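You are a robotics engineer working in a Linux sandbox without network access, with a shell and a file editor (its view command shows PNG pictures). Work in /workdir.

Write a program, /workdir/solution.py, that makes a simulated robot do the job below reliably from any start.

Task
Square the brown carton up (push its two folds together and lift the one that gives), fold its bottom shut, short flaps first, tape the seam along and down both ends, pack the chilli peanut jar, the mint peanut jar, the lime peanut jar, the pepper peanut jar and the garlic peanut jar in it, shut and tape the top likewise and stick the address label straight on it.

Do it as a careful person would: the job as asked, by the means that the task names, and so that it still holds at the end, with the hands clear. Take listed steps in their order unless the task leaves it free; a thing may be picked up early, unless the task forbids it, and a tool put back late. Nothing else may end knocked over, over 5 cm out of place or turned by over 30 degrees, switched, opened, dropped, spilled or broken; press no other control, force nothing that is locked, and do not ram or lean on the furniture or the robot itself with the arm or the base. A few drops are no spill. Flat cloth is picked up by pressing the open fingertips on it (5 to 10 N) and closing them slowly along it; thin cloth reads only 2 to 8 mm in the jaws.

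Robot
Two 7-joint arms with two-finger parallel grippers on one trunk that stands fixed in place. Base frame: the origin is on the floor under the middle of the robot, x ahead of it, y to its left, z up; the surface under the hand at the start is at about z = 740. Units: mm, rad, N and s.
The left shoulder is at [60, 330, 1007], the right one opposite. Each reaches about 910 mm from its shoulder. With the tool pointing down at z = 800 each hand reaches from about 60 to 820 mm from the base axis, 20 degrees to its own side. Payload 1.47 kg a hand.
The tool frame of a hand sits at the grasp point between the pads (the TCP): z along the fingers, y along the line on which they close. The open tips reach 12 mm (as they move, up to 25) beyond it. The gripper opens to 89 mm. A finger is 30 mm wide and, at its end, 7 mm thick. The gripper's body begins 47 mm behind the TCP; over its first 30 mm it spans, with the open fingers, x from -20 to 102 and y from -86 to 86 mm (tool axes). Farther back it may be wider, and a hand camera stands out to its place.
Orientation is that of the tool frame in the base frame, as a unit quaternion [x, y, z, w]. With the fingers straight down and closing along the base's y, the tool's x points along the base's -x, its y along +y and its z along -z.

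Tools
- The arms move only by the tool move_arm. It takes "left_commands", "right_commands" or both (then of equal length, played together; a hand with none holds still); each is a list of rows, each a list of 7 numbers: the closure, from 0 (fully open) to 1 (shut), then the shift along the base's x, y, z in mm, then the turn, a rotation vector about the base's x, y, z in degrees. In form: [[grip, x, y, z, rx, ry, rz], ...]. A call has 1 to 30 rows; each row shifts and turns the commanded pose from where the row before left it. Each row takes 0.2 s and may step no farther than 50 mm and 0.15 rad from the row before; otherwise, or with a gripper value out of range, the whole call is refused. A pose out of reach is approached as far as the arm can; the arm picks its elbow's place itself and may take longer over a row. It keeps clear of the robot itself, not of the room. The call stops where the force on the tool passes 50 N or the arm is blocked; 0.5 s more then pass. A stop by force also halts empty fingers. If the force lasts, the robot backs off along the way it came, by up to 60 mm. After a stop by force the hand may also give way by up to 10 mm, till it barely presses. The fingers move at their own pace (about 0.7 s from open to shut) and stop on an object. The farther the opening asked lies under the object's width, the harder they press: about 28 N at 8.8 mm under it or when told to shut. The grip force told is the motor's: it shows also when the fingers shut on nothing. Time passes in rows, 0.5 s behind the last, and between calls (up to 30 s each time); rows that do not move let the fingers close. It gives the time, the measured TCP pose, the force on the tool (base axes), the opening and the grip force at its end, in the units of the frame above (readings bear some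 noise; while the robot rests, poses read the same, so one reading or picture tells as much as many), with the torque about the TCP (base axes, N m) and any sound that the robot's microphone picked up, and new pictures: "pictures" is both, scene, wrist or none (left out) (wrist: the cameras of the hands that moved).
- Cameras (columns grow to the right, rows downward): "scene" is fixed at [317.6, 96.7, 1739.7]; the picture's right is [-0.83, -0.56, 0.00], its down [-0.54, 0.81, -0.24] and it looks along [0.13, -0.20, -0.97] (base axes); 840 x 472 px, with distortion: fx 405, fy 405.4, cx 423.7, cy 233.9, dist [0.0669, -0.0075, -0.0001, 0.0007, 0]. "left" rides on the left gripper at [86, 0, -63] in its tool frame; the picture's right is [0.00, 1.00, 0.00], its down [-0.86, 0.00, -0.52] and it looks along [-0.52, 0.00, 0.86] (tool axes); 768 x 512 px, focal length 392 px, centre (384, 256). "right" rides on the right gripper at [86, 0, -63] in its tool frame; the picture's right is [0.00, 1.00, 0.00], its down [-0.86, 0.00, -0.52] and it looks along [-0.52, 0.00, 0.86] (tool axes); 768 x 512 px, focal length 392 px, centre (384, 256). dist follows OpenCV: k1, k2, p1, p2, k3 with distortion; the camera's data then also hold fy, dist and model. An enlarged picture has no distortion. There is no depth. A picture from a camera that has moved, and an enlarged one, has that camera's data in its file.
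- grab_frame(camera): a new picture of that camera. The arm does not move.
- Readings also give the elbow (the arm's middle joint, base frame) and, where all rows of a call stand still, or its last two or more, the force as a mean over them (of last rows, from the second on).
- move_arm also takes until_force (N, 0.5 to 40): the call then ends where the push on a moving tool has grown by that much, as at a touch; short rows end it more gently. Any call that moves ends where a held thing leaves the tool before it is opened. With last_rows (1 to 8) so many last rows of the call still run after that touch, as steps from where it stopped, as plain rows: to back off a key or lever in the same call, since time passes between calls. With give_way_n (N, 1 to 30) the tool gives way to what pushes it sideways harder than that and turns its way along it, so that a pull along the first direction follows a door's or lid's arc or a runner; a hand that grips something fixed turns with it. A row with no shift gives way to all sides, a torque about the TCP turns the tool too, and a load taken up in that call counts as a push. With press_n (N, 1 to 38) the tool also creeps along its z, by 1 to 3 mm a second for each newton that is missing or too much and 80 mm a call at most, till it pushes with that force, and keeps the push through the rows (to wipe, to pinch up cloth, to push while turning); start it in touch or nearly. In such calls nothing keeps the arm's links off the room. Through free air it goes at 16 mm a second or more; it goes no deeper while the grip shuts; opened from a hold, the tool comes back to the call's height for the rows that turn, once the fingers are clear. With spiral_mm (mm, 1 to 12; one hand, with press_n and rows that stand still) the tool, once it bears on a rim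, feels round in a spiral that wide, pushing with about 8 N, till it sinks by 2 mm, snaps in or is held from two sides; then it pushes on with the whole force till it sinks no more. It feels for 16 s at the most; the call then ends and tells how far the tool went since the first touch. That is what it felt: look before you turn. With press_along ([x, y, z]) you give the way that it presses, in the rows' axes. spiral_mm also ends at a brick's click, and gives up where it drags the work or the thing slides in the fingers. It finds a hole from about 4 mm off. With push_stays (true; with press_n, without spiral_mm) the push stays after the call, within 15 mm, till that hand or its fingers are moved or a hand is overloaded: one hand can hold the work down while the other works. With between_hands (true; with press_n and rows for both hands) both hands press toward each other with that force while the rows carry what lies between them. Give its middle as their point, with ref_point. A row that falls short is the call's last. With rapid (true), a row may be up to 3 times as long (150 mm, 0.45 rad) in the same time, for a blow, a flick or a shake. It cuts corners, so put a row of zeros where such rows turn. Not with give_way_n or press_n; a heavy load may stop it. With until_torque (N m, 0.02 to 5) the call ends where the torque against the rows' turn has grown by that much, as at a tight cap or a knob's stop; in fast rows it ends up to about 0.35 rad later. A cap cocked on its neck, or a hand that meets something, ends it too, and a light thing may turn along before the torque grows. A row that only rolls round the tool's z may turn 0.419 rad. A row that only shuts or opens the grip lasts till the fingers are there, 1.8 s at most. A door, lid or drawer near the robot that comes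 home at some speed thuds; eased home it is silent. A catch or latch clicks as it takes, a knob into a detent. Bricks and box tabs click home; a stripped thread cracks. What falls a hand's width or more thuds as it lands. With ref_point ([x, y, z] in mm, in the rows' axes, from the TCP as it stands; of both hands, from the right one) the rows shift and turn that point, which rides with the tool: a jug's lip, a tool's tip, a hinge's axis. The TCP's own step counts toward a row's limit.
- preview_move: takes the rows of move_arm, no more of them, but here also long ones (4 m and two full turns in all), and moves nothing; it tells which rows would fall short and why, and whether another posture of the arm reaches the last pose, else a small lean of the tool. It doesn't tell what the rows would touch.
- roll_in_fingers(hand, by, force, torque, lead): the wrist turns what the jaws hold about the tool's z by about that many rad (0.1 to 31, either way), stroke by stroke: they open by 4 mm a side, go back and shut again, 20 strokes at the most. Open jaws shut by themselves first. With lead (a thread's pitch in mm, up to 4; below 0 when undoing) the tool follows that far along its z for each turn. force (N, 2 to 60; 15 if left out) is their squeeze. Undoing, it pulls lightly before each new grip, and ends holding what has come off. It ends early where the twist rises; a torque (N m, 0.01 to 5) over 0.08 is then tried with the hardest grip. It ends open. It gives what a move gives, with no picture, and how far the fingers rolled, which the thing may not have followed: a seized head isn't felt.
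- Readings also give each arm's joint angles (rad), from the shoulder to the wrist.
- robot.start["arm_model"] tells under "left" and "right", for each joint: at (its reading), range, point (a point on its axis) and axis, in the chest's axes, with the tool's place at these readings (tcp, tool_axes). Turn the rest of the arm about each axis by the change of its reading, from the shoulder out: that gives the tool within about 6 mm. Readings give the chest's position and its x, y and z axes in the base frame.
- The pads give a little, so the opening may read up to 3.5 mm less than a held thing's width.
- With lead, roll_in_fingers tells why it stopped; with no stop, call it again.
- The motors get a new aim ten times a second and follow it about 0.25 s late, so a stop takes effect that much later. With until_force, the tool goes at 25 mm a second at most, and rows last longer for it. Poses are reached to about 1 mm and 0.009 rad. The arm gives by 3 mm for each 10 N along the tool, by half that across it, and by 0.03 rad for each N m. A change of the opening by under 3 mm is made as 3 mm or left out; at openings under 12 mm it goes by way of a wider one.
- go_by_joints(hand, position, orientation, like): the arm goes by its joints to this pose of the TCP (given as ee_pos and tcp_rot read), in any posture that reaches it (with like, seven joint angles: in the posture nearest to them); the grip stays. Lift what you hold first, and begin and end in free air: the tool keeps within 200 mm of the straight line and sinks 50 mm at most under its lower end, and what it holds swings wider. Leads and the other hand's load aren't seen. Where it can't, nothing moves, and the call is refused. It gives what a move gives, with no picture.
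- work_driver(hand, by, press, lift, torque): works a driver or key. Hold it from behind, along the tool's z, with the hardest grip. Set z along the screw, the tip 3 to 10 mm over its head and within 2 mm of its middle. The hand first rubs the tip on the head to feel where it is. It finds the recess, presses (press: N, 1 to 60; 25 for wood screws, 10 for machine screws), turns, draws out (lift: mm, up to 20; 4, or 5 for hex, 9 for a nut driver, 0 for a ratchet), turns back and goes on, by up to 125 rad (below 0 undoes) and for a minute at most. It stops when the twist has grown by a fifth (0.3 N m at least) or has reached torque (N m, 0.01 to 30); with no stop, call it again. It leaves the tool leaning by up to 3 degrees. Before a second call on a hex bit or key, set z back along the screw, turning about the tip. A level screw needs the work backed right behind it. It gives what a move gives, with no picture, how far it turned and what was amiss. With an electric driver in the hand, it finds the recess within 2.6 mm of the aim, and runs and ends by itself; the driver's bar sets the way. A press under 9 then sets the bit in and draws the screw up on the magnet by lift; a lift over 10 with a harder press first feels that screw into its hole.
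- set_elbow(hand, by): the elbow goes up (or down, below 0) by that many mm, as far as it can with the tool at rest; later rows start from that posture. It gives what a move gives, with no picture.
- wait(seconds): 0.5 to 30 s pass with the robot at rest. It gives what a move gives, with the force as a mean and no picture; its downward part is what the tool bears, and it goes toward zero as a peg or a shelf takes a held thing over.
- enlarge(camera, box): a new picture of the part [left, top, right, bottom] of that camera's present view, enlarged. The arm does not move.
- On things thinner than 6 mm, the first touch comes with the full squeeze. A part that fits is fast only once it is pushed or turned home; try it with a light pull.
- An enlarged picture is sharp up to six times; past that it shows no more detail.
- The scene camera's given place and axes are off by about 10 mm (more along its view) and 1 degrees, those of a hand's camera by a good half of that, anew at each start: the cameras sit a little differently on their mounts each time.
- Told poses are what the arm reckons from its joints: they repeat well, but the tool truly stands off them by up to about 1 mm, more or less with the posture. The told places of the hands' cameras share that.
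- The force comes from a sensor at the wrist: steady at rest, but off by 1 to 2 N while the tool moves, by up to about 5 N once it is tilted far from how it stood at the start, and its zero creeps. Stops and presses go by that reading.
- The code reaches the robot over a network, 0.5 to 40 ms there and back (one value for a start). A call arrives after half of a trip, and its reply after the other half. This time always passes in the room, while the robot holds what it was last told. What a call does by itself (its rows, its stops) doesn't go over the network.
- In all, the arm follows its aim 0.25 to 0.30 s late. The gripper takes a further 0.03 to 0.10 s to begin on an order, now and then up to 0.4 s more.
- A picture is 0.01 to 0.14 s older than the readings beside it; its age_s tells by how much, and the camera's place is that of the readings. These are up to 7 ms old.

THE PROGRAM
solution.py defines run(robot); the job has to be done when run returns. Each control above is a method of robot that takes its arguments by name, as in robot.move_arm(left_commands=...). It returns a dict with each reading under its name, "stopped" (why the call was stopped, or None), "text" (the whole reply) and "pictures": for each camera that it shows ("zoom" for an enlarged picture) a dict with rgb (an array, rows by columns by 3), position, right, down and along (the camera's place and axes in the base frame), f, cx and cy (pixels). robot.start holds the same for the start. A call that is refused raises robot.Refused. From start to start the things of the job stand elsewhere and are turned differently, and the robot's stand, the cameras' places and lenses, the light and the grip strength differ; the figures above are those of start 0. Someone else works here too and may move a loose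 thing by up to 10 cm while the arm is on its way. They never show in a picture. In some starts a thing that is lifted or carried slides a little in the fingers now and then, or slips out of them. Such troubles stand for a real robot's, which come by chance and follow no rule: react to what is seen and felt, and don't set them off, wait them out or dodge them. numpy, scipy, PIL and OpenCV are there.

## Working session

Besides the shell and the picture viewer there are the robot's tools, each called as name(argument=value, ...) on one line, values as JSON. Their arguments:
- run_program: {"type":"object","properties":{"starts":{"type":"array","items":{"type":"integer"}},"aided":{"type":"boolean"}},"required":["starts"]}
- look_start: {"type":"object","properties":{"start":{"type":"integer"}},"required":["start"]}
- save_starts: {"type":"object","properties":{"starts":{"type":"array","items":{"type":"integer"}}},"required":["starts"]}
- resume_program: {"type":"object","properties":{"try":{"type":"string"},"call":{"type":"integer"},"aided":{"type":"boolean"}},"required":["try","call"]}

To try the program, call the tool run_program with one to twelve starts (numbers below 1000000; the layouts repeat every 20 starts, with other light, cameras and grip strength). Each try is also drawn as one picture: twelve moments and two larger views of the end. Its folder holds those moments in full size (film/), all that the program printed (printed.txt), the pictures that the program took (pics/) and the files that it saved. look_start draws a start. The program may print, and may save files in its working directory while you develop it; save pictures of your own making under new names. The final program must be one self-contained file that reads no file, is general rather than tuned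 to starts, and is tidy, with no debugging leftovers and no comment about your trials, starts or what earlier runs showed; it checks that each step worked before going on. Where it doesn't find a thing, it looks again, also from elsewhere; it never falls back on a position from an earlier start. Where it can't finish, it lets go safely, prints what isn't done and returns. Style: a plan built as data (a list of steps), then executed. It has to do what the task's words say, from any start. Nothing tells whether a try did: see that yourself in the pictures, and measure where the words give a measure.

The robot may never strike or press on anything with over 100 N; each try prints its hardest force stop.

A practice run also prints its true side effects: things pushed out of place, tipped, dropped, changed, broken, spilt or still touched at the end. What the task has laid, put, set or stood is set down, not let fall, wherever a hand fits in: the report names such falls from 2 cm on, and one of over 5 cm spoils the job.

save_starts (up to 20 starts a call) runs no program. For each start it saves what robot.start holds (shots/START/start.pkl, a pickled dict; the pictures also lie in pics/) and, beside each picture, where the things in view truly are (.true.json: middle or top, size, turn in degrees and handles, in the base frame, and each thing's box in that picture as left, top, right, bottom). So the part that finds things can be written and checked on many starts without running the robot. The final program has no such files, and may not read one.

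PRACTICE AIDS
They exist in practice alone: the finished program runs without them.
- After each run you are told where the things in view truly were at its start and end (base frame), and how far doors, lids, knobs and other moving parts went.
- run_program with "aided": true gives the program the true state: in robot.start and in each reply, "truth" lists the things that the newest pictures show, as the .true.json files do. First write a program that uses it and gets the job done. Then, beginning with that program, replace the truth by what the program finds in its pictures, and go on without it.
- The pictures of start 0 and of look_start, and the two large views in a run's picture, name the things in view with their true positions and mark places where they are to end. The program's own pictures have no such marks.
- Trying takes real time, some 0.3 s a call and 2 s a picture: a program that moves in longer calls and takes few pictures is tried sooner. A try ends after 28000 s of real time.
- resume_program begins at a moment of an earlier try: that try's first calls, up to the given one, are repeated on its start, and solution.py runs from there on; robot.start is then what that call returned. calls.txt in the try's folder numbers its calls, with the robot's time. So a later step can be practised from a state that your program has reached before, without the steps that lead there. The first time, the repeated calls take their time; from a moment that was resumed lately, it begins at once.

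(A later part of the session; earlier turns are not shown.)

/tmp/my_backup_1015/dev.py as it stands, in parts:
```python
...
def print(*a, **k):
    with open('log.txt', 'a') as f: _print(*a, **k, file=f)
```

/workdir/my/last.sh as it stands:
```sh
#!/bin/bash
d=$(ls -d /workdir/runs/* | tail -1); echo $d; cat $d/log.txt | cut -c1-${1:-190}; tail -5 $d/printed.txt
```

View /workdir/my/a.png

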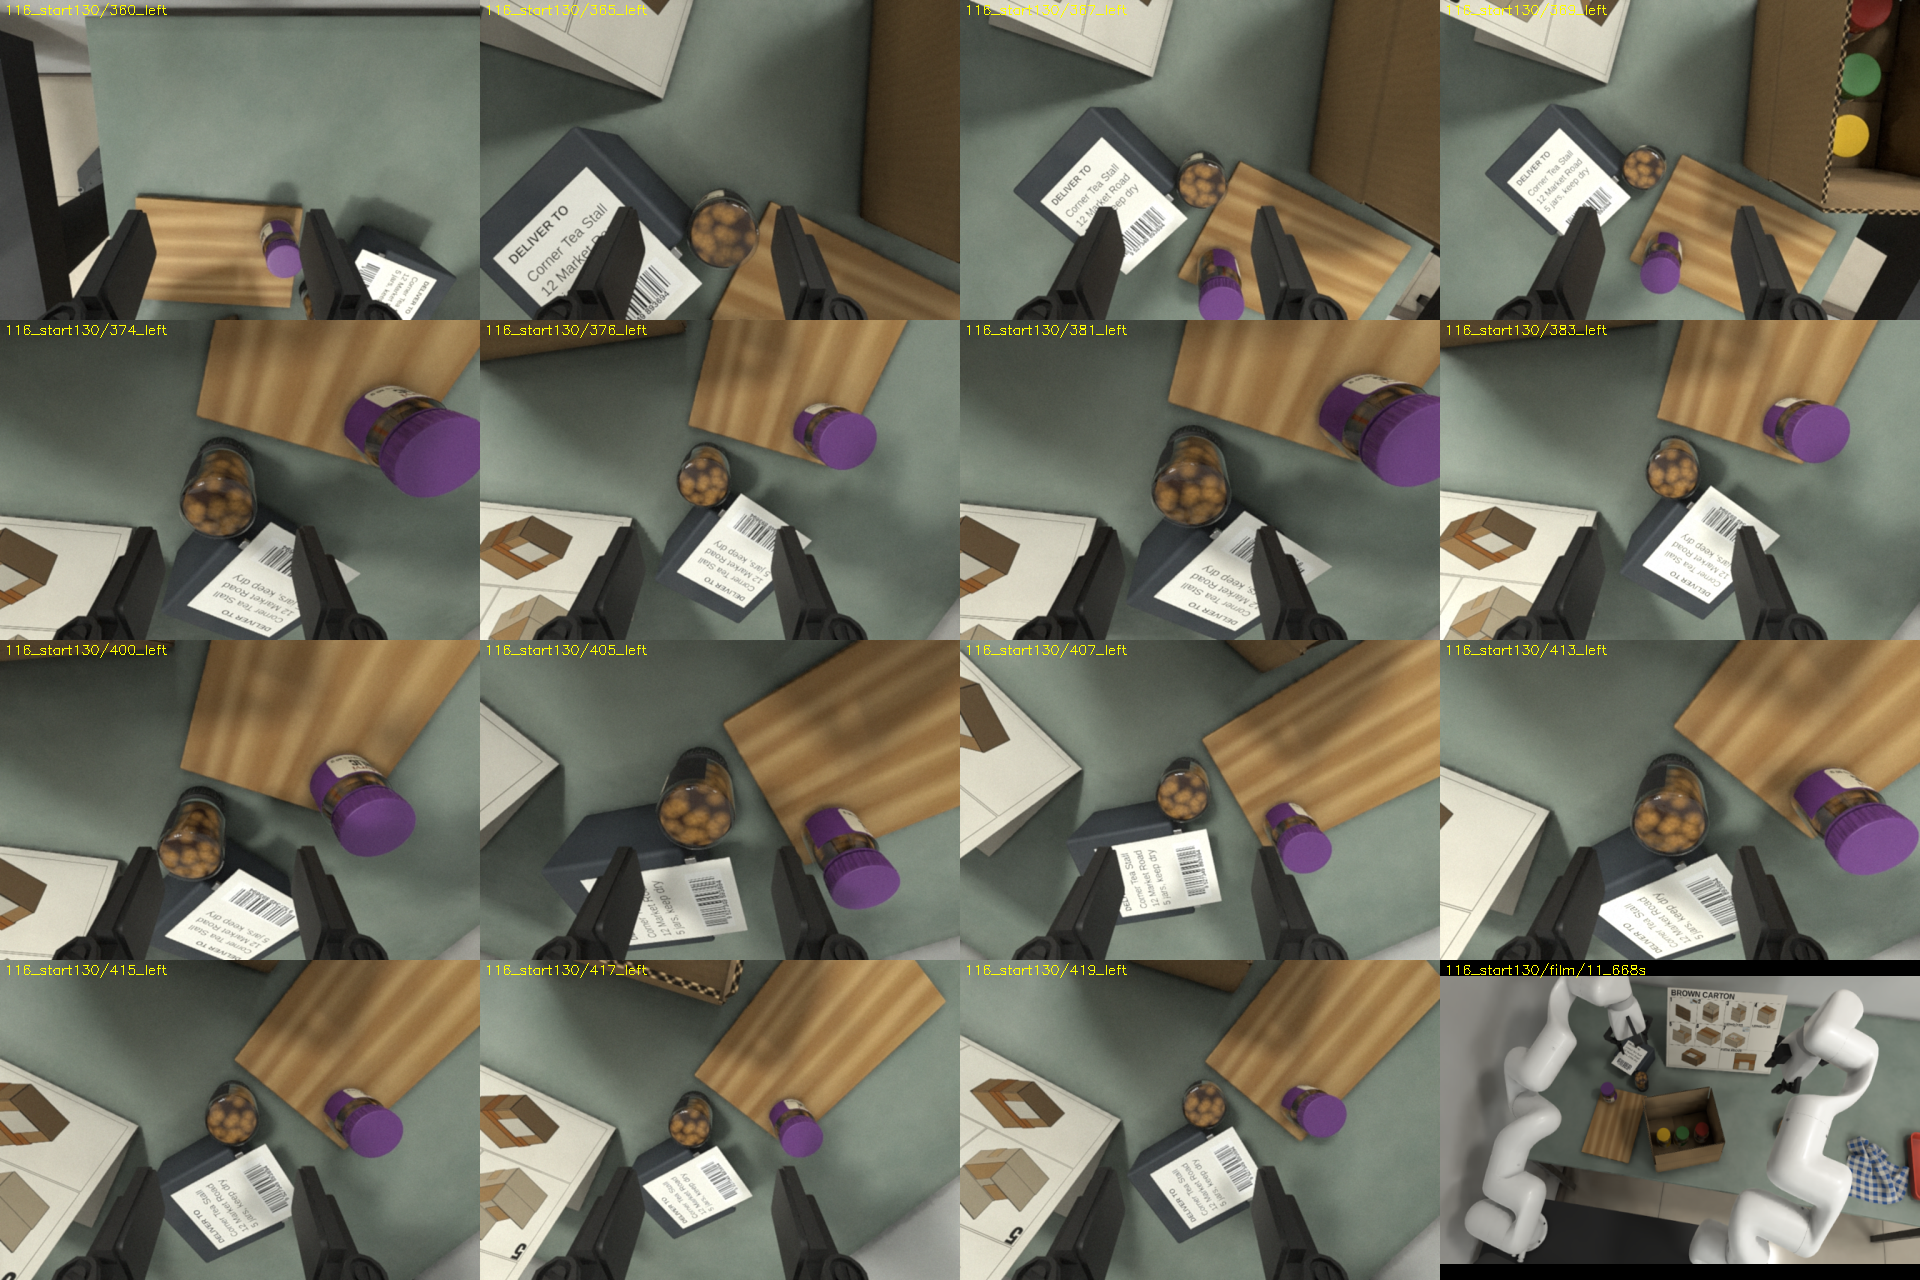

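```bash
cd /workdir; cat my/p2_a.py
```

```text
# ---------------------------------------------------------------- the carton

TABLE, BOARD = 740.0, 750.0
TABLE_EDGE, SIDE_WALL = 295.0, 495.0
JAR_RADIUS, LID_RADIUS, JAR_HEIGHT = 26.0, 23.3, 76.0
LONG, SHORT = 117.0, 96.5            # from the carton's middle to the hinges of its short and long flaps
FLAP = 97.0                          # from a flap's hinge to its edge
HOLD_U = -62.0                       # where along the seam the left hand holds the flaps down
FOLD_A, FOLD_C = 115.0, -305.0       # the outer folds of the flat carton, from the middle of its lower long wall
WORK = Frame((510, -148, 0), -42)    # where both hands and the tape gun can get at the carton
PACK = Frame((435, -140, 0), -70)    # where the left hand reaches both it and the jars
BOTTOM_UP, UPRIGHT = TABLE + 193.5, TABLE + 98.0    # the height of its upper hinges

# Rough joint angles that tell the arm which of its postures to take for a pose.
POSTURES = {
    'left looking': (0.15, -0.4, 0.3, 2.08, 0.12, 1.45, -2.55),
    'right looking': (0.4, -0.25, 0.1, 1.92, 0.02, 1.56, -2.55),
    'lift fold': (0.54, 0.27, 0.2, 1.77, -0.21, 1.21, 0.49),
    'push fold': (0.17, -0.19, -0.3, 2.35, -0.4, 0.91, 1.13),
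    'left at flap': (0.2, 0.3, 0.7, 1.6, 0.2, 1.2, -1.5),
    'right at flap': (0.05, 0.0, 0.1, 1.9, 0.08, 1.2, -0.7),
    'right folding': (0.04, 0.17, 0.12, 1.8, 0.08, 1.1, 2.4),
    'left at end': (0.7, -0.28, 0.3, 2.4, -1.4, 0.6, -0.5),
    'left at lying end': (0.4, 0.0, 0.5, 2.4, -2.3, 0.5, 0.0),
    'right at lying end': (-0.3, 0.3, 0.0, 2.1, 0.6, 1.2, -1.3),
    'right at end': (-0.3, 0.75, 0.11, 1.43, 0.8, 1.53, -1.58),
    'over jars': (0.15, -0.1, 0.45, 1.92, 0.05, 1.3, 0.05),
    'with label': (0.55, 0.45, 0.2, 2.2, 0.8, -0.75, 1.2),
    'at feeder': (0.4, 0.45, 0.0, 1.55, 0.4, 0.9, 2.0),
    'over label': (0.2, 0.05, 0.05, 1.9, 0.0, 1.2, 0.95),
    'over gun': (-0.3, -0.3, -0.25, 2.45, 0.2, 0.65, 2.4),
    'over fallen gun': (-0.4, 0.0, -0.1, 1.95, 0.0, 1.25, 0.0),
}

FLAT_CARTON = Shape('flat carton', [('brown', box((-146, 146), (-306, 114), (1, 8)))], 20)
GUN_ROLL, ROLL_RADIUS = (130, 27), 56.0     # the middle of the tape roll, from the gun's handle
HANDLE = box((-57.5, 69), (-10, 10), (-13, 13.5))
GUN = Shape('tape gun', [('red', HANDLE), ('red', drum(*GUN_ROLL, 37, (26,)))], 14)
LABEL = Shape('address label', [('white', box((-57.5, 57.5), (-46, 46), (0,)))], 12)
LIDS = {name: Disc(name + ' jar', colour, LID_RADIUS, JAR_HEIGHT) for name, colour in
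        dict(chilli='red', mint='green', lime='yellow', pepper='grey', garlic='purple').items()}
SURVEY = [  # for each hand: its place, its turn about the vertical and its lean
    (((390, 160, 1080), 5, 0), ((400, -150, 1080), -5, 8)),
    (((480, 180, 1060), 15, 25), ((520, -260, 1040), -15, -5)),
    (((560, 60, 1060), 50, 5), ((560, -380, 1060), -45, 22)),
    (((620, 130, 1040), 95, 28), ((600, -330, 1050), -70, 0)),
    (((620, 110, 1060), 140, 5), ((620, -400, 1060), -120, 22)),
]


def standing(carton, top):
    """The squared carton, from the table up to a height over its upper hinges."""
    body = box((-LONG - 2, LONG + 2), (-SHORT - 2, SHORT + 2), (TABLE - carton.origin[2], top), 5)
    return Shape('carton', [('brown', body)], 20)


def survey(job):
    """Looks over the table from several sides, which calibrates the cameras, and finds the things."""
    arms, shots = job.arms, []
    stations = [{h: Pose(V(*p), rz(yaw) @ ry(lean) @ DOWN, JAWS) for h, (p, yaw, lean) in zip(HANDS, pair)}
                for pair in SURVEY]
    for h in HANDS:
        arms.swing(h, stations[0][h], POSTURES[h + ' looking'])
    for poses in stations:
        arms.go(**{h: [pose] for h, pose in poses.items()}, rest=2, pictures='wrist')
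        shots.append(arms.reply['pictures'])
    views = {}
    for h in HANDS:
        pictures = [shot[h] for shot in shots]
        job.mounts[h] = calibrate(pictures, Pose(arms.place(h), arms.axes(h), JAWS))
        job.casts[h] = colour_cast(pictures)
        views[h] = [View(p, job.mounts[h], job.casts[h]) for p in pictures]

    def spot(shape, hand, middle, reach, swing):
        frame, fit = shape.locate(views[hand][:4], Frame(middle, 0), reach, swing)
        if fit > shape.least_fit:
            return frame
        return job.find(shape, Frame(middle, 0), hand, reach=2 * reach, swing=2 * swing)

    job.carton = spot(FLAT_CARTON, 'right', (480, -140, TABLE), 100, 40)
    job.gun = spot(GUN, 'right', (410, -540, TABLE + 29), 90, 30)
    job.label = spot(LABEL, 'left', (690, 100, TABLE + 75), 80, 40)
    job.jars = {name: spot(lid, 'left', (460, 130, BOARD), 160, 0) for name, lid in LIDS.items()}


def jars_moved(job):
    """Notes where the jars stand that are in view. Returns whether one of them is not where it was."""
    views, before = job.look('left'), dict(job.jars)
    for name, foot in before.items():
        seen, fit = LIDS[name].locate(views, foot, 110, 0)
        if fit > Disc.least_fit:
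            job.jars[name] = seen
    return not all(job.jars[name].near(foot, 7) for name, foot in before.items())


def gap_to_drum(points, top, radius):
    """How near the points come to an upright drum with the top given."""
    x, y, z = (points - top).T
    return np.maximum(np.hypot(x, y) - radius, z).min()


def gaps_to_jars(job, points, but=None):
    return [gap_to_drum(points, foot.point(0, 0, JAR_HEIGHT), JAR_RADIUS)
            for name, foot in job.jars.items() if name != but]


def free_lane(job, poses):
    """Where along the folds to work, so that the left hand clears the jars and the right one the tape roll."""
    jars_moved(job)
    gun, fit = GUN.locate(job.look('right'), job.gun, 110, 20)
    roll = (gun if fit > GUN.least_fit else job.gun).point(*GUN_ROLL, 26)
    print('   roll', job.carton.local(roll), job.carton.local(job.gun.point(*GUN_ROLL, 26)))  #dev

    def merit(lane):
        left, right = [hand_outline(poses[h][-1].shifted(lane * job.carton.R[:, 0])) for h in HANDS]
        return min(*gaps_to_jars(job, left), gap_to_drum(right, roll, ROLL_RADIUS), 10) - 0.01 * abs(lane)

    print('   merits', np.round([merit(k) for k in range(-44, 45, 4)]))  #dev
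    return max(range(-44, 45, 4), key=merit)


def open_carton(job):
    """Pushes the two folds together, lifts the one that gives and bends the tube past square, so that it stays open."""
    arms, flat, lane = job.arms, job.carton, 0

    def pusher(y, z, lean, edge=-15):
        return flat.hand((lane, y, z), rx(lean - 90) @ ACROSS, part=(edge, 0, tips(0)))

    def lifter(y, z, lean=12):
        return flat.hand((lane, y, z), rx(lean) @ AHEAD, part=(0, 6.5, tips(0)))

    def fold_c(angle):
        return FOLD_C + min(135, 220 * (1 - cos(angle)))

    def push(angle, squeeze):
        return pusher(fold_c(angle) - 1 + squeeze, np.interp(angle, [20, 40, 60, 90], [0.5, 4, 7, 14]),
                      np.interp(angle, [35, 60, 90], [72, 88, 120]))

    def lift(angle, squeeze):
        arm = 230 - squeeze
        return lifter(fold_c(angle) + 193 + arm * cos(angle),
                      3 + arm * sin(angle) - np.interp(angle, [0, 50, 70], [9, 7, 8]),
                      np.interp(angle, [50, 90], [12, 2]))

    def top(angle, dz):
        return pusher(fold_c(90) + 135 + 230 * cos(angle), 5 + 230 * sin(angle) + dz, 122, 15)

    def beside_folds(*heights):
        return dict(left=[lifter(FOLD_A + 5, z + 0.5, 15) for z in heights],
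                    right=[pusher(FOLD_C - 12, z, 72) for z in heights])

    def over_folds(frame):
        nonlocal flat
        job.carton = flat = frame
        return beside_folds(105)

    arms.go(left=[arms.aim['left'].opened(0)], right=[arms.aim['right'].opened(0)])
    arms.swing('left', lifter(FOLD_A + 14, 220), POSTURES['lift fold'])
    arms.swing('right', pusher(FOLD_C - 14, 220, 72), POSTURES['push fold'])
    job.carton = flat = job.close_in(FLAT_CARTON, flat, over_folds)
    lane = free_lane(job, beside_folds(2))
    print('   lane', lane)  #dev
    arms.go(**beside_folds(105, 60), step=20)
    arms.tare(*HANDS)
    if arms.go(**beside_folds(2), step=5, until_force=6):
        arms.go(**beside_folds(105), step=15)
        raise Missed('something is in the way of the fingers')

    angle, along = 0, 7
    try:
        for _ in range(4):
            arms.go(left=[lift(2, along)], right=[push(2, along)], step=4, rest=2)
            missing = 18 - arms.force('left') @ flat.R[:, 1]
            show(arms, 'squeeze %.1f' % along, K=flat)
            if abs(missing) < 2:
                break
            along += np.clip(0.5 * missing, -4, 4)
        if missing > 6 and not DRY:
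            raise Missed('the folds are not between the fingers')
        squeeze = along
        for angle in range(10, 91, 10):
            squeeze = np.interp(angle, [10, 40], [squeeze, 3])
            arms.go(left=[lift(angle - 5, along), lift(angle, along)],
                    right=[push(angle - 5, squeeze), push(angle, squeeze)], step=10, rest=1)
            show(arms, 'lift %d' % angle, K=flat)
            felt = arms.force('left') @ flat.R @ V(0, cos(angle), sin(angle))
            if (felt < 1.5 or angle >= 40 and np.linalg.norm(arms.force('right')) > 20) and not DRY:
                raise Missed('the fold does not rise')
            along += 0.5 * (np.interp(angle, [10, 30, 50, 70], [10, 5, 5, 6]) - felt)
    except Failed as trouble:
        back = range(angle, 0, -10)
        arms.go(left=[lift(a, along) for a in back], right=[push(a, 0) for a in back], step=10)
        arms.go(**beside_folds(12, 105), step=15)
        raise Missed(str(trouble)) from None
    show(arms, 'along %.1f' % along, K=flat)

    lane, aside = 0, arms.aim['right'].shifted(flat.R @ V(0, -25, 15))
    arms.move('right', aside, aside.shifted(flat.R @ V(0, -25, 245)), top(90, 25), top(90, 9))
    arms.tare('right')
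    arms.press('right', -UP, 5, tries=8)
    dz = arms.aim['right'].p[2] - top(90, 0).p[2]
    show(arms, 'top %.1f' % dz, K=flat)
    aside = arms.aim['left'].shifted(flat.R @ V(0, 30, 15))
    arms.move('left', aside, aside.shifted(flat.R @ V(0, 60, 0)))
    for angle in (100, 110, 120, 127, 115, 100, 91):
        arms.move('right', top(angle, dz), step=10, rest=1)
        dz += 0.25 * (arms.force('right')[2] - 5)
    show(arms, 'bent %.1f' % dz, K=flat)
    if arms.force('right')[2] < 2 and not DRY:
        raise Failed('the carton has not stayed open')
    job.carton = flat.shifted(0, fold_c(90) + 95, LONG + 1)


Clasp = namedtuple('Clasp', 'droop left right')    # how far the hands point down, and where their cameras face


def clasp(hand, middle, roll, half, style):
    """A shut fingertip against one of two opposite walls; the walls face along the frame's y."""
    s, R = 1 if hand == 'left' else -1, getattr(style, hand)
    return middle.hand((0, s * half, 0), ry(roll) @ rx(s * (style.droop - 90)) @ R,
                       part=(0, s * 6.5 * -R[1, 1], tips(0)))


def both_clasp(stations, half, style):
    return {h: [clasp(h, middle, roll, half, style) for middle, roll in stations] for h in HANDS}


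def squeeze_walls(arms, middle, roll, half, style, force=7):
    """Closes both hands on two walls; returns the half distance at which they press with the force given."""
    arms.tare(*HANDS)
    for _ in range(6):
        arms.go(**both_clasp([(middle, roll)], half, style), step=4, rest=2)
        missing = force - (arms.force('left') - arms.force('right')) @ middle.R[:, 1] / 2
        show(arms, 'half %.1f' % half, K=middle)
        if abs(missing) < 1.2 or DRY:
            return half
        half -= np.clip(0.5 * missing, -3, 3)
    raise Failed('the carton is not between the hands')


def move_clasped(arms, middle, there, roll, turn, height, half, style):
    """Clasps the carton, lifts its middle to a height, rolls it by the turn on its way, sets it down and lets go."""
    pressing = squeeze_walls(arms, middle, roll, half - 3, style)
    start, end = middle.at_height(height), there.at_height(height)
    way = [(start.toward(end, t), roll + turn * t) for t in (0, 0.5, 1)] + [(there.shifted(0, 0, 15), roll + turn)]
    arms.holds = dict.fromkeys(HANDS, 'carton')
    arms.go(**both_clasp(way, pressing, style), step=15, turn=4.5)
    arms.holds = dict.fromkeys(HANDS)
    arms.go(**both_clasp([(there, roll + turn)], pressing, style), step=5, rest=1)
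    show(arms, 'down', K=there)
    arms.go(**both_clasp([(there, roll + turn)], half + 7, style), step=5)


def stand_carton(job):
    """Takes the lying tube between both hands, lays it straight ahead and stands it with its bottom flaps up."""
    arms, middle, style = job.arms, job.carton, Clasp(35, AHEAD, AHEAD)
    lying, upright = Frame((490, -175, middle.origin[2]), -3), Frame((490, -170, TABLE + 148), -18)
    arms.move('left', clasp('left', middle.shifted(0, 0, 60), 15, 130, style), clasp('left', middle, 15, 110, style))
    arms.move('left', clasp('left', middle, 15, SHORT + 2, style), step=4)
    above = arms.aim['right'].shifted(30 * UP)
    arms.move('right', above, above.shifted(middle.R @ V(0, -200, 0)),
              clasp('right', middle.shifted(0, 0, 100), 15, 140, style), clasp('right', middle, 15, 112, style))
    move_clasped(arms, middle, lying, 15, 0, TABLE + 135, SHORT, style)
    arms.go(**both_clasp([(lying, -40)], SHORT + 7, style))
    move_clasped(arms, lying, upright, -40, 90, TABLE + 198, SHORT, style)
    arms.go(**both_clasp([(upright, 50)], 120, style), step=8)
    arms.go(**both_clasp([(upright.shifted(0, 0, 40), 10), (upright.shifted(0, 0, 190), -10)], 150, style))
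    job.carton = upright.at_height(BOTTOM_UP)


def carry_carton(job, place):
    """Pinches both short flaps, which squares the carton, and takes it to the place given."""
    arms, shape = job.arms, standing(job.carton, FLAP)
    goal = place.at_height(job.carton.origin[2])

    def pinch(*stations):
        return {h: [frame.hand((u, 0, height), R, opening, part=(0, 0, 0)) for frame, height, opening in stations]
                for h, u, R in (('left', -LONG, rx(-22) @ ACROSS), ('right', LONG, rx(8) @ rz(180) @ ACROSS))}

    for h, (pose,) in pinch((job.carton, 190, 0)).items():
        arms.swing(h, pose, POSTURES[h + ' at flap'])
    for _ in range(3):
        carton = job.close_in(shape, job.carton, lambda frame: pinch((frame, 170, 56)))
        arms.go(**pinch((carton, 130, 56), (carton, 76, 56)), step=20)
        arms.go(**pinch((carton, 76, 0)))
        show(arms, 'pinched', K=carton)
        if all(arms.opening(h) > 1.5 for h in HANDS) or DRY:
            way = [(carton.toward(goal, t), 82, 0) for t in np.linspace(0, 1, 5)]
            arms.go(**pinch(*way, (goal, 76, 0)), step=10, turn=3, rest=1)
            carton = goal
        show(arms, 'drawn', K=goal)
        arms.go(**pinch((carton, 76, 30)))
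        arms.go(**pinch((carton, 130, 30), (carton, 170, 56)), rest=1)
        job.carton = job.find(shape, carton, *HANDS)
        if job.carton.near(goal, 14, 6):
            return
    raise Failed('the carton is not at its place')


def on_flap(carton, hinge, inward, R, angle, radius, gap=0, shift=(0, 0, 0), opening=0):
    """The fingertips' end face on a flap that is folded in by the angle given, its middle that far from the hinge."""
    inward = V(*inward)
    along, normal = inward * sin(angle) + UP * cos(angle), UP * sin(angle) - inward * cos(angle)
    corners = [R @ V(x, y, 0) for x in (15, -15) for y in (6.5, -6.5)]
    corner = min(corners, key=lambda p: p @ (normal - 0.05 * inward))
    face = unit(np.cross(np.cross(along, normal), R[:, 2]))
    face *= np.sign(face @ (inward + UP))
    p = V(*hinge) + along * (radius + corner @ (face - along)) + normal * (2 + gap - corner @ normal) + V(*shift)
    return carton.hand(p, R, opening)


def find_seam(view, carton, reach, swing):
    """The carton's frame, set on the thin dark line between its long flaps; None if no such line shows."""
    grey = cv2.GaussianBlur(view.rgb.mean(2), (0, 0), 1.2)
    lines = np.minimum(1 - grey / (closed(grey, 15) + 1), 0.4)
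    seam, darkness = view.trace(lines, carton.shifted(0, 0, 3.5), reach, swing)
    print('   seam', carton.local(seam.origin), seam.yaw - carton.yaw, round(darkness, 3))  #dev
    return seam.at_height(carton.origin[2]) if darkness > 0.12 else None


def fold_flaps(job):
    """Folds the short flaps, then the long ones. The left hand stays across the seam."""
    arms, carton = job.arms, job.carton

    def far_short(angle, gap=0, up=0, opening=0):
        R = rx(np.interp(angle, [52, 66, 85], [0, 14, 25])) @ ACROSS
        return on_flap(carton, (LONG, -14, 0), (-1, 0, 0), R, angle, 60, gap, (-0.76 * opening, 0, up), opening)

    def near_short(angle, gap=0, up=0):
        return on_flap(carton, (-LONG, 4, 0), (1, 0, 0), rx(-16) @ ry(-27) @ ACROSS, angle, 62, gap, (0, 0, up))

    def left_long(angle, gap=0, up=0, slide=0):
        R = rx(-35 * (1 - slide)) @ ry(-15 * slide) @ ACROSS
        hinge = HOLD_U - 10 * (1 - slide), SHORT, 3
        return on_flap(carton, hinge, (0, -1, 0), R, angle, 64, gap, (0, -32.5 * slide, up))

    def right_long(angle, gap=0, up=0):
        return on_flap(carton, (45, -SHORT, 3), (0, 1, 0), rx(25) @ ry(10) @ ACROSS, angle, 66, gap, (0, 0, up))

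    arms.swing('right', far_short(0, 18, 100), POSTURES['right folding'])
    arms.go(left=[near_short(0, 18, 65)], right=[far_short(0, 18, 65)])
    arms.go(left=[near_short(0, 15)], right=[far_short(0, 15)], step=20)
    arms.tare(*HANDS)
    for angles in (range(5, 46, 5), range(50, 91, 5)):
        arms.go(left=[near_short(a) for a in angles], right=[far_short(a) for a in angles], step=8, turn=4, rest=1)
        show(arms, 'short', K=carton)
    arms.go(left=[near_short(96)], right=[far_short(90, 2)] + [far_short(90, 3, 0, w) for w in range(12, 73, 10)]
            + [far_short(90, -3, 0, 72)], rest=1)
    show(arms, 'spread', K=carton)

    here = arms.aim['left']
    arms.move('left', here.shifted(carton.R @ V(-25, 10, 50)), here.shifted(carton.R @ V(-25, 40, 115)),
              left_long(0, 20, 60), left_long(0, 12))
    arms.move('left', *[left_long(a) for a in range(10, 81, 10)], step=8, rest=1)
    show(arms, 'left long', K=carton)
    here = arms.aim['right']
    arms.go(left=[left_long(80), left_long(80), left_long(90, -7)],
            right=[here.shifted(carton.R @ V(0, -20, 45)), here.shifted(carton.R @ V(0, -50, 130)),
                   right_long(0, 25, 60), right_long(0, 12)])
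    arms.move('right', *[right_long(a) for a in range(10, 91, 10)], step=8, rest=1)
    show(arms, 'right long', K=carton)
    arms.go(left=[left_long(90, 1, slide=t) for t in (0, 0.25, 0.5, 0.75, 1)] + [left_long(90, -7, slide=1)],
            right=[right_long(90, -5)], turn=5, rest=2)
    arms.press('left', -UP, 18)
    show(arms, 'held', K=carton)
    arms.move('right', right_long(90, 30), right_long(90, 30).shifted(carton.R @ V(30, -110, 110)))
    show(arms, 'right off', K=carton)
    arms.press('left', -UP, 22)
    seam = find_seam(*job.look('left'), carton, 20, 12)
    if not seam:
        raise Failed('the long flaps do not meet in a seam')
    job.carton = seam
```

```bash
cd /workdir; grep -H -i "slipped\|slid to\|held thing left" runs/*/printed.txt | sed 's/printed.txt//; s/runs.//' | cut -c1-140 | awk -F'[_/]' '{print $2, $0}' | sort -V | cut -d' ' -f2- | awk '{c[$0]++; if (c[$0]==1) print}' | cut -c1-110 | head -70; cat my/dev2.py my/true_see.py
```

```text
074_start45/:    raise Missed('the %s has slipped out of the fingers' % lost)
074_start45/:<run_path>.Missed: the chilli jar has slipped out of the fingers
087_start100/:Trying again: the lime jar has slipped out of the fingers.
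087_start108/:Trying again: the pepper jar has slipped out of the fingers.
087_start108/:Trying again: the tape gun has slipped out of the fingers.
087_start109/:Trying again: the lime jar has slipped out of the fingers.
107_start110/:Trying again: the pepper jar has slipped out of the fingers.
107_start110/:Trying again: the tape gun has slipped out of the fingers.
107_start111/:Trying again: the chilli jar has slipped out of the fingers.
107_start111/:Trying again: the mint jar has slipped out of the fingers.
107_start111/:Trying again: the tape gun has slipped out of the fingers.
116_start121/:Trying again: the tape gun has slipped out of the fingers.
116_start127/:Trying again: the tape gun has slipped out of the fingers.
107_start128/:Trying again: the tape gun has slipped out of the fingers.
116_start130/:Trying again: the pepper jar has slipped out of the fingers.
import json, time as _time
np.set_printoptions(precision=1, suppress=True, linewidth=200)
KNOWN = ('time:', 'left_', 'right_', 'chest', 'left joints allow', 'right joints allow')
class Log:
    def __init__(s, robot):
        s._r = robot; s.n = 0; s.start = robot.start; s.Refused = robot.Refused; s.truth = {}
        s._take(robot.start)
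        if 'arm_model' not in s.start: s.start = dict(s.start, arm_model=ARM_MODEL)
    def _take(s, r):
        s.seen = []
        for t in r.get('truth', []) or []:
            s.truth[t['name']] = t; s.seen.append(t['name'])
    def __getattr__(s, name):
        f = getattr(s._r, name)
        def call(**kw):
            r = f(**kw); s.n += 1; s._take(r)
            with open('states.jsonl', 'a') as fh: fh.write(json.dumps({'n': s.n, 'call': name, **{k: v for k, v in r.items() if k not in ('pictures', 'text')}}) + '\n')
            extra = [l for l in r['text'].split('\n') if l and not l.startswith(KNOWN) and 'so far' not in l]
            if extra and name not in ('enlarge','grab_frame'): print(f'   [{s.n} {name}]', ' | '.join(extra).replace('; the commanded pose is now the measured one','').replace('the force on the tool changed by as much as was asked','touch').split('; the commanded')[0][:300])
            return r
        return call
    def carton(s):
        T = s.truth; c = T.get('brown carton') if 'brown carton' in s.seen else None
        o = f"   [{s.n}] carton {c['centre']} yaw {c['yaw']} tilt {c['tilt']} " if c else f'   [{s.n}] '
        c = T.get('brown carton inside') if 'brown carton inside' in s.seen else None
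        if c: o += f"in {c['top']} "
        for n in sorted(s.seen, key=lambda n: n.split()[::-1]):
            t = T[n]
            if 'now' in t:
                w = n.split()[2:]
                o += ' ' + w[0][0].upper() + {'wall': 'w', 'top': 't', 'bottom': 'b'}[w[1]] + f"={t['now']:.0f}"
        print(o.replace('.0',''))
_print = print
def print(*a, **k):
    with open('log.txt', 'a') as f: _print(*a, **k, file=f)
DRY = 'DRY' in globals()
def show(arms, tag='', hs=HANDS, K=None):
    R = np.eye(3) if K is None else K.R
    print(f'[{arms.robot.n}]', tag, *[f"{h[0]} p{arms.place(h) if K is None else K.local(arms.place(h))} F{arms.force(h)@R} w{arms.opening(h)}" for h in hs])
def peek(arms, cam='scene'):
    arms.robot.grab_frame(camera=cam); arms.robot.carton()
def joints(arms):
    print('   q', *[np.round(arms.reply[h + '_joint angles'], 2).tolist() for h in HANDS])
ARM_MODEL = {'left': {'at': [0.4105, -0.53023, 0.03246, 2.07851, 0.01588, 1.59296, -2.70317], 'range': [[-3.05433, 3.05433], [-2.02458, 2.05949], [-3.05433, 3.05433], [-0.05236, 3.15905], [-3.05433, 3.05433], [-1.65806, 3.10669], [-3.05433, 3.05433]], 'point': [[60.0, 330.0, 0.0], [60.0, 330.0, 0.0], [-75.9, 389.1, 252.8], [-35.0, 369.5, 279.3], [272.8, 223.6, 364.4], [272.8, 223.6, 364.4], [341.6, 191.3, 267.4]], 'axis': [[0.0, 0.0, -1.0], [0.3991, 0.9169, 0.0], [0.4637, -0.2018, -0.8627], [0.4246, 0.9052, 0.0164], [-0.905, 0.4249, -0.0223], [0.425, 0.9052, 0.0007], [-0.0004, -0.0005, 1.0]], 'slides': [False, False, False, False, False, False, False], 'tcp': [341.7, 191.4, 117.6], 'tool_axes': [[-1.0, 0.0004, -0.0004], [0.0004, 1.0, 0.0005], [0.0004, 0.0005, -1.0]]}, 'right': {'at': [0.78959, -0.27681, -0.13142, 2.03802, -0.03613, 1.37864, -2.47139], 'range': [[-3.05433, 3.05433], [-2.02458, 2.05949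], [-3.05433, 3.05433], [-0.05236, 3.15905], [-3.05433, 3.05433], [-1.65806, 3.10669], [-3.05433, 3.05433]], 'point': [[60.0, -330.0, 0.0], [60.0, -330.0, 0.0], [3.6, -386.9, 281.8], [43.7, -356.2, 296.1], [320.6, -140.4, 306.6], [320.6, -140.4, 306.6], [380.1, -93.2, 209.6]], 'axis': [[0.0, 0.0, 1.0], [-0.7101, 0.7041, 0.0], [-0.1925, -0.1941, 0.9619], [-0.6151, 0.7876, 0.0358], [0.7693, 0.6096, -0.1912], [-0.621, 0.7838, 0.0004], [-0.0004, 0.0002, -1.0]], 'slides': [False, False, False, False, False, False, False], 'tcp': [380.1, -93.2, 59.8], 'tool_axes': [[-1.0, 0.0003, 0.0004], [0.0003, 1.0, 0.0002], [-0.0004, 0.0002, -1.0]]}}
def snap(job, tag, K):
    if DRY: return
    job.robot.grab_frame(camera='right'); show(job.arms, tag, K=K); t = job.robot.truth['address label']; print('    ', K.local(t['centre']), round(t['yaw'] - K.yaw + 90, 1), {k: v for k, v in t.items() if k not in ('name','centre','size','yaw','box')})
import pickle
_Job = Job; _loc = {Shape: Shape.locate, Disc: Disc.locate}
LOG = None; FORCE_RETRY = FORCE_ENDS = False
def true_frame(name, guess):
    T = LOG.truth
    if DRY and not T:
        for c in ('scene', 'left', 'right'): T.update({t['name']: t for t in json.load(open(f'/workdir/shots/{TRY if TRY.isdigit() else TRY.split("start")[1]}/pics/000_{c}.true.json'))['things']})
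    z = guess.origin[2]
    if name == 'flat carton': t = T['brown carton']; return Frame((*t['centre'][:2], z), t['yaw'] + 90)
    if name == 'tape gun':
        if DRY and 'red tape gun' not in T: import os; g = eval(os.environ.get('GUN', '411,-552,0')); return Frame((*g[:2], 769), g[2])
        t = T['red tape gun']; return Frame(t['handles'][0], t['yaw'])
    if name == 'address label': t = T[name]; return Frame((*t['centre'][:2], z), guess.yaw + wrap(t['yaw'] + 90 - guess.yaw, 180))
    if name.startswith('fallen'): t = T[name[7:].replace('jar', 'peanut jar')]; print('      truly', {k: v for k, v in t.items() if k not in ('name', 'size', 'box')}); return Frame((*t['centre'][:2], z), guess.yaw)
    if name.endswith('jar'): t = T[name.replace('jar', 'peanut jar')]; return Frame(V(*t['centre']) - (0, 0, 38), guess.yaw)
    if name == 'carton' and not DRY:
        a, b = T['brown carton'], T['brown carton back wall']
        return Frame((*(V(*a['centre']) + b['centre'])[:2] / 2, z), guess.yaw + wrap(a['yaw'] - guess.yaw, 90))
def locate(shape, views, guess, reach, swing):
    try: true = true_frame(shape.name, guess)
    except KeyError: true = None
    if DRY: return (true if true and LOG.n < 9 else guess), 1
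    t = _time.time(); frame, fit = _loc[type(shape)](shape, views, guess, reach, swing)
    print(f'[{LOG.n}] see {shape.name} {frame.origin} {frame.yaw:.1f} fit {fit:.2f} moved {np.linalg.norm(frame.origin - guess.origin):.0f}',
          f'err {true.local(frame.origin)} {frame.yaw - true.yaw:.1f}' if true else '', f'{_time.time() - t:.1f}s')
    pickle.dump(dict(views=[(cv2.imencode('.png', v.rgb)[1], v.f, v.middle, v.place, v.axes) for v in views], casts=[np.log(cv2.GaussianBlur(v.rgb.astype(np.float32), (0, 0), 0.8) + 6)[0, 0] - v.logs[0, 0] for v in views], shape=tuple(shape), guess=(guess.origin, guess.yaw), reach=reach, swing=swing,
                     found=(frame.origin, frame.yaw), true=true and (true.origin, true.yaw)), open(f'see_{LOG.n:03d}_{shape.name.split()[0]}.pkl', 'wb'))
    return frame, fit
Shape.locate = Disc.locate = locate
if DRY:
    calibrate = lambda *a: np.zeros(6)
    colour_cast = lambda *a: np.zeros(3)
    find_seam = find_long_edges = lambda view, carton, *a: carton
    class View:
        def __init__(s, *a): s.place = V(0, 0, 2000)
class Job(_Job):
    def __init__(s, robot, state=None):
        global LOG
        LOG = Log(robot); _Job.__init__(s, LOG); s.casts = {h: np.zeros(3) for h in HANDS}
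        for h in HANDS:
            if s.arms.aim[h].opening < 30: s.arms.aim[h] = s.arms.aim[h].opened(0)
        if state:
            F = lambda v: Frame(v[1], v[2]) if isinstance(v, tuple) and v[0] == 'F' else {k: F(x) for k, x in v.items()} if isinstance(v, dict) else V(*v) if isinstance(v, list) else v
            for k, v in state.items():
                if k == 'aim': s.arms.aim = {h: Pose(V(*p), np.array(R), o) for h, (p, R, o) in v.items()}
                elif k in ('zero', 'holds'): setattr(s.arms, k, F(v))
                else: setattr(s, k, F(v))
def dump(job):
    F = lambda v: ('F', v.origin.tolist(), float(v.yaw)) if isinstance(v, Frame) else {k: F(x) for k, x in v.items()} if isinstance(v, dict) else v.tolist() if isinstance(v, (np.ndarray, np.floating)) else v
    d = {k: F(v) for k, v in vars(job).items() if k not in ('robot', 'arms')}
    d.update(zero=F(job.arms.zero), holds=job.arms.holds, aim={h: (p.p.tolist(), p.R.tolist(), float(p.opening)) for h, p in job.arms.aim.items()})
    open(f'job_{LOG.n}.txt', 'w').write(repr(d))
def attempt(job, *steps):
    try:
        for f in steps:
            f, *a = f if isinstance(f, tuple) else (f,)
            f(job, *a); print('==', f.__name__, job.robot.n, 't', round(job.arms.reply['time'])); joints(job.arms); dump(job)
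    except (Failed, job.robot.Refused) as e:
        print('FAILED', e); show(job.arms); joints(job.arms); peek(job.arms)
def camera_at(target, distance, yaw, pitch, opening=0):
    R = rz(yaw) @ ry(31.15 - pitch) @ DOWN
    return Pose(V(*target) - R @ V(-0.517, 0, 0.856) * distance - R @ V(86, 0, -63), R, opening)
_perform = perform
def perform(job, step):
    try: _perform(job, step)
    except Exception as e:
        print('FAILED', step.goal, '|', e); show(job.arms); joints(job.arms)
        if not DRY:
            for c in ('left', 'right', 'scene'): job.robot.grab_frame(camera=c)
            job.robot.carton()
        raise
    print('==', PLAN.index(step), step.goal, job.robot.n, 't', round(job.arms.reply['time']), *[np.round(job.arms.reply[h + '_joint angles'], 2).tolist() for h in HANDS]); dump(job)
def resume(robot, state, first, last=99):
    job = Job(robot, state=state)
    try:
        for step in PLAN[first:last + 1]: perform(job, step)
    except (Failed, robot.Refused): pass
```

```bash
cd /workdir; cp solution.py /tmp/solution_116.py; cp solution.py my/solution_116.txt; cat > solution.py <<'E'
def run(robot):
    print(robot.start['text'][:1500])
    for c in ('right', 'left', 'scene'):
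        r = robot.grab_frame(camera=c)
    for t in r['truth']:
        if 'carton' in t['name'] or 'gun' in t['name']: print({k: v for k, v in t.items() if k in ('name', 'centre', 'yaw', 'tilt', 'now')})
E
```

```text
(no output)
```

resume_program(try="116_start130", call=26, aided=true)

```text
start 130: the program ran to its end; ended at 70 s after 3 calls; force stops 0; side effects: carton is still touched; carton back is still touched; carton left is still touched; picture: runs/117_start130/film.png
truly, at the start (base frame, mm): brown carton middle [477.0, -149.0, 742.0], turned -65.0 degrees; chilli peanut jar middle [372.0, 175.0, 788.0], turned -103.0 degrees; brown carton inside top [436.0, -168.0, 838.0], turned -65.0 degrees; mint peanut jar middle [411.0, 80.0, 788.0], turned -94.0 degrees; lime peanut jar middle [464.0, 168.0, 788.0], turned -85.0 degrees; pepper peanut jar middle [503.0, 73.0, 788.0], turned -103.0 degrees; garlic peanut jar middle [555.0, 161.0, 788.0], turned -94.0 degrees; address label middle [694.0, 107.0, 815.0], turned -114.0 degrees; jar board middle [460.0, 122.0, 745.0], turned -94.0 degrees; brown carton left bottom flap middle [382.0, -170.0, 749.0], turned to 0.0 degrees (shut 90.0, open 0.0); brown carton left wall middle [469.0, -131.0, 749.0], turned to 2.0 degrees (shut 90.0, open 0.0); brown carton front bottom flap middle [387.0, -190.0, 742.0], turned to 0.0 degrees (shut 90.0, open 0.0); brown carton left top flap middle [555.0, -91.0, 749.0], turned to 0.0 degrees (shut 90.0, open 0.0); brown carton front top flap middle [567.0, -107.0, 742.0], turned to 0.0 degrees (shut 90.0, open 0.0); label feeder middle [718.0, 97.0, 777.0], turned -114.0 degrees
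truly, at the end (base frame, mm): brown carton middle [460.0, -109.0, 828.0], turned -65.0 degrees; chilli peanut jar middle [372.0, 175.0, 788.0], turned -103.0 degrees; brown carton inside top [449.0, -193.0, 893.0], turned -65.0 degrees; mint peanut jar middle [411.0, 80.0, 788.0], turned -94.0 degrees; lime peanut jar middle [464.0, 168.0, 788.0], turned -85.0 degrees; pepper peanut jar middle [503.0, 73.0, 788.0], turned -103.0 degrees; garlic peanut jar middle [555.0, 161.0, 788.0], turned -94.0 degrees; address label middle [694.0, 107.0, 815.0], turned -114.0 degrees; brown carton left wall middle [468.0, -127.0, 918.0], turned to 48.5 degrees (shut 90.0, open 0.0); brown carton back wall middle [540.0, -284.0, 832.0], turned to 131.5 degrees (shut 90.0, open 0.0); brown carton right wall middle [532.0, -266.0, 742.0], turned to 48.5 degrees (shut 90.0, open 0.0); brown carton left top flap middle [555.0, -88.0, 918.0], turned to 0.0 degrees (shut 90.0, open 0.0); brown carton left bottom flap middle [382.0, -167.0, 918.0], turned to -0.0 degrees (shut 90.0, open 0.0); brown carton back top flap middle [630.0, -243.0, 831.0], turned to 0.1 degrees (shut 90.0, open 0.0); brown carton right top flap middle [618.0, -227.0, 742.0], turned to 0.0 degrees (shut 90.0, open 0.0); brown carton back bottom flap middle [450.0, -325.0, 831.0], turned to 0.0 degrees (shut 90.0, open 0.0)
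truly, parts that move: brown carton left bottom flap turns from 90 (shut) to 0 (open) degrees: 0 at the start, 0 to 0 on the way, -0 at the end; brown carton left wall turns from 90 (shut) to 0 (open) degrees: 2 at the start, 2 to 48.5 on the way, 48.5 at the end; brown carton front bottom flap turns from 90 (shut) to 0 (open) degrees: 0 at the start, 0 to 0 on the way, -0 at the end; brown carton left top flap turns from 90 (shut) to 0 (open) degrees: 0 at the start, 0 to 0 on the way, 0 at the end; brown carton front top flap turns from 90 (shut) to 0 (open) degrees: 0 at the start, 0 to 0 on the way, -0 at the end; brown carton back bottom flap turns from 90 (shut) to 0 (open) degrees: 0 at the start, 0 to 0 on the way, 0 at the end; brown carton back wall turns from 90 (shut) to 0 (open) degrees: 178 at the start, 131.5 to 178 on the way, 131.5 at the end; brown carton back top flap turns from 90 (shut) to 0 (open) degrees: 0 at the start, 0 to 0.1 on the way, 0.1 at the end
time: 69.6
left_ee_pos: [428.0, -39.1, 938.2]
left_tcp_rot: [0.971, 0.215, -0.025, -0.104]
left_contact_force: [-2.0, 5.1, 4.0]
left_wrist_torque: [0.06, 0.08, -0.03]
left_grip_width: 0.0
left_finger_force: 18.0
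left_joint angles: [0.675, 0.365, 0.168, 1.627, -0.12, 1.363, 1.311]
left_elbow: [174.0, 227.9, 1262.1]
right_ee_pos: [578.9, -363.4, 771.5]
right_tcp_rot: [0.841, -0.536, 0.067, 0.041]
right_contact_force: [3.0, -5.9, -1.7]
right_wrist_torque: [-0.12, -0.12, -0.03]
right_grip_width: 0.0
right_finger_force: 16.1
right_joint angles: [0.171, 0.44, -0.204, 2.114, -0.108, 0.527, 1.215]
right_elbow: [230.9, -311.0, 1250.1]
left joints allow a turn about the tool's z of: [4.887, -1.745]
right joints allow a turn about the tool's z of: [2.618, -4.887]
chest position: [0.1, -0.1, 1006.9]
chest axes: [[1.0, 0.0, 0.0], [0.0, 1.0, 0.0], [0.0, 0.0, 1.0]]
{'name': 'brown carton', 'centre': [460.0, -109.0, 828.0], 'yaw': -65.0, 'tilt': 48}
{'name': 'brown carton inside', 'yaw': -65.0}
{'name': 'brown carton left wall', 'centre': [468.0, -127.0, 918.0], 'now': 48.5}
{'name': 'brown carton back wall', 'centre': [540.0, -284.0, 832.0], 'now': 131.5}
{'name': 'brown carton right wall', 'centre': [532.0, -266.0, 742.0], 'now': 48.5}
{'name': 'brown carton left top flap', 'centre': [555.0, -88.0, 918.0], 'now': 0.0}
{'name': 'brown carton left bottom flap', 'centre': [382.0, -167.0, 918.0], 'now': -0.0}
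{'name': 'brown carton back top flap', 'centre': [630.0, -243.0, 831.0], 'now': 0.1}
{'name': 'brown carton right top flap', 'centre': [618.0, -227.0, 742.0], 'now': 0.0}
{'name': 'brown carton back bottom flap', 'centre': [450.0, -325.0, 831.0], 'now': 0.0}
```

resume_program(try="116_start130", call=27, aided=true)

```text
start 130: the program ran to its end; ended at 71 s after 3 calls; force stops 1, the hardest at 50 N; side effects: carton is still touched; carton back is still touched; carton left is still touched; picture: runs/118_start130/film.png
truly, at the start (base frame, mm): brown carton middle [477.0, -149.0, 742.0], turned -65.0 degrees; chilli peanut jar middle [372.0, 175.0, 788.0], turned -103.0 degrees; brown carton inside top [436.0, -168.0, 838.0], turned -65.0 degrees; mint peanut jar middle [411.0, 80.0, 788.0], turned -94.0 degrees; lime peanut jar middle [464.0, 168.0, 788.0], turned -85.0 degrees; pepper peanut jar middle [503.0, 73.0, 788.0], turned -103.0 degrees; garlic peanut jar middle [555.0, 161.0, 788.0], turned -94.0 degrees; address label middle [694.0, 107.0, 815.0], turned -114.0 degrees; jar board middle [460.0, 122.0, 745.0], turned -94.0 degrees; brown carton left bottom flap middle [382.0, -170.0, 749.0], turned to 0.0 degrees (shut 90.0, open 0.0); brown carton left wall middle [469.0, -131.0, 749.0], turned to 2.0 degrees (shut 90.0, open 0.0); brown carton front bottom flap middle [387.0, -190.0, 742.0], turned to 0.0 degrees (shut 90.0, open 0.0); brown carton left top flap middle [555.0, -91.0, 749.0], turned to 0.0 degrees (shut 90.0, open 0.0); brown carton front top flap middle [567.0, -107.0, 742.0], turned to 0.0 degrees (shut 90.0, open 0.0); label feeder middle [718.0, 97.0, 777.0], turned -114.0 degrees
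truly, at the end (base frame, mm): brown carton middle [455.0, -99.0, 839.0], turned -65.0 degrees; chilli peanut jar middle [372.0, 175.0, 788.0], turned -103.0 degrees; brown carton inside top [448.0, -190.0, 893.0], turned -65.0 degrees; mint peanut jar middle [411.0, 80.0, 788.0], turned -94.0 degrees; lime peanut jar middle [464.0, 168.0, 788.0], turned -85.0 degrees; pepper peanut jar middle [503.0, 73.0, 788.0], turned -103.0 degrees; garlic peanut jar middle [555.0, 161.0, 788.0], turned -94.0 degrees; address label middle [694.0, 107.0, 815.0], turned -114.0 degrees; brown carton left wall middle [468.0, -128.0, 936.0], turned to 55.0 degrees (shut 90.0, open 0.0); brown carton back wall middle [536.0, -275.0, 840.0], turned to 125.0 degrees (shut 90.0, open 0.0); brown carton right wall middle [523.0, -246.0, 742.0], turned to 55.0 degrees (shut 90.0, open 0.0); brown carton left top flap middle [555.0, -88.0, 936.0], turned to 0.0 degrees (shut 90.0, open 0.0); brown carton left bottom flap middle [382.0, -167.0, 936.0], turned to 0.0 degrees (shut 90.0, open 0.0); brown carton back top flap middle [626.0, -233.0, 839.0], turned to 0.1 degrees (shut 90.0, open 0.0); brown carton back bottom flap middle [446.0, -316.0, 839.0], turned to 0.1 degrees (shut 90.0, open 0.0); brown carton right top flap middle [609.0, -206.0, 742.0], turned to 0.0 degrees (shut 90.0, open 0.0)
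truly, parts that move: brown carton left bottom flap turns from 90 (shut) to 0 (open) degrees: 0 at the start, 0 to 0 on the way, 0 at the end; brown carton left wall turns from 90 (shut) to 0 (open) degrees: 2 at the start, 2 to 55 on the way, 55 at the end; brown carton front bottom flap turns from 90 (shut) to 0 (open) degrees: 0 at the start, 0 to 0 on the way, 0 at the end; brown carton left top flap turns from 90 (shut) to 0 (open) degrees: 0 at the start, 0 to 0 on the way, 0 at the end; brown carton front top flap turns from 90 (shut) to 0 (open) degrees: 0 at the start, 0 to 0 on the way, 0 at the end; brown carton back wall turns from 90 (shut) to 0 (open) degrees: 131.5 at the start, 125 to 131.5 on the way, 125 at the end; brown carton right wall turns from 90 (shut) to 0 (open) degrees: 48.5 at the start, 48.5 to 55 on the way, 55 at the end; brown carton back top flap turns from 90 (shut) to 0 (open) degrees: 0.1 at the start, 0.1 to 0.1 on the way, 0.1 at the end
time: 71.1
left_ee_pos: [427.6, -38.9, 957.5]
left_tcp_rot: [0.972, 0.216, -0.022, -0.088]
left_contact_force: [-1.2, 1.4, 0.8]
left_wrist_torque: [0.01, 0.0, -0.02]
left_grip_width: 0.0
left_finger_force: 18.1
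left_joint angles: [0.667, 0.323, 0.169, 1.63, -0.105, 1.368, 1.299]
left_elbow: [166.0, 234.9, 1268.1]
right_ee_pos: [570.3, -343.4, 773.4]
right_tcp_rot: [0.842, -0.538, 0.029, 0.018]
right_contact_force: [0.8, -0.8, 2.5]
right_wrist_torque: [0.01, -0.07, -0.01]
right_grip_width: 0.0
right_finger_force: 16.1
right_joint angles: [0.126, 0.422, -0.138, 2.112, -0.01, 0.581, 1.147]
right_elbow: [226.9, -316.0, 1253.1]
left joints allow a turn about the tool's z of: [4.538, -1.745]
right joints allow a turn about the tool's z of: [2.618, -4.887]
chest position: [0.0, -0.1, 1006.9]
chest axes: [[1.0, 0.0, 0.0001], [0.0, 1.0, 0.0], [-0.0001, 0.0, 1.0]]
stops so far: 1, the hardest at 50 N
stopped in row 5 (right hand): the force on the tool passed its limit at 50 N (the readings are from after the stop); the commanded pose is now the measured one
{'name': 'brown carton', 'centre': [455.0, -99.0, 839.0], 'yaw': -65.0, 'tilt': 55}
{'name': 'brown carton inside', 'yaw': -65.0}
{'name': 'brown carton left wall', 'centre': [468.0, -128.0, 936.0], 'now': 55.0}
{'name': 'brown carton back wall', 'centre': [536.0, -275.0, 840.0], 'now': 125.0}
{'name': 'brown carton right wall', 'centre': [523.0, -246.0, 742.0], 'now': 55.0}
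{'name': 'brown carton left top flap', 'centre': [555.0, -88.0, 936.0], 'now': 0.0}
{'name': 'brown carton left bottom flap', 'centre': [382.0, -167.0, 936.0], 'now': 0.0}
{'name': 'brown carton back top flap', 'centre': [626.0, -233.0, 839.0], 'now': 0.1}
{'name': 'brown carton back bottom flap', 'centre': [446.0, -316.0, 839.0], 'now': 0.1}
{'name': 'brown carton right top flap', 'centre': [609.0, -206.0, 742.0], 'now': 0.0}
```

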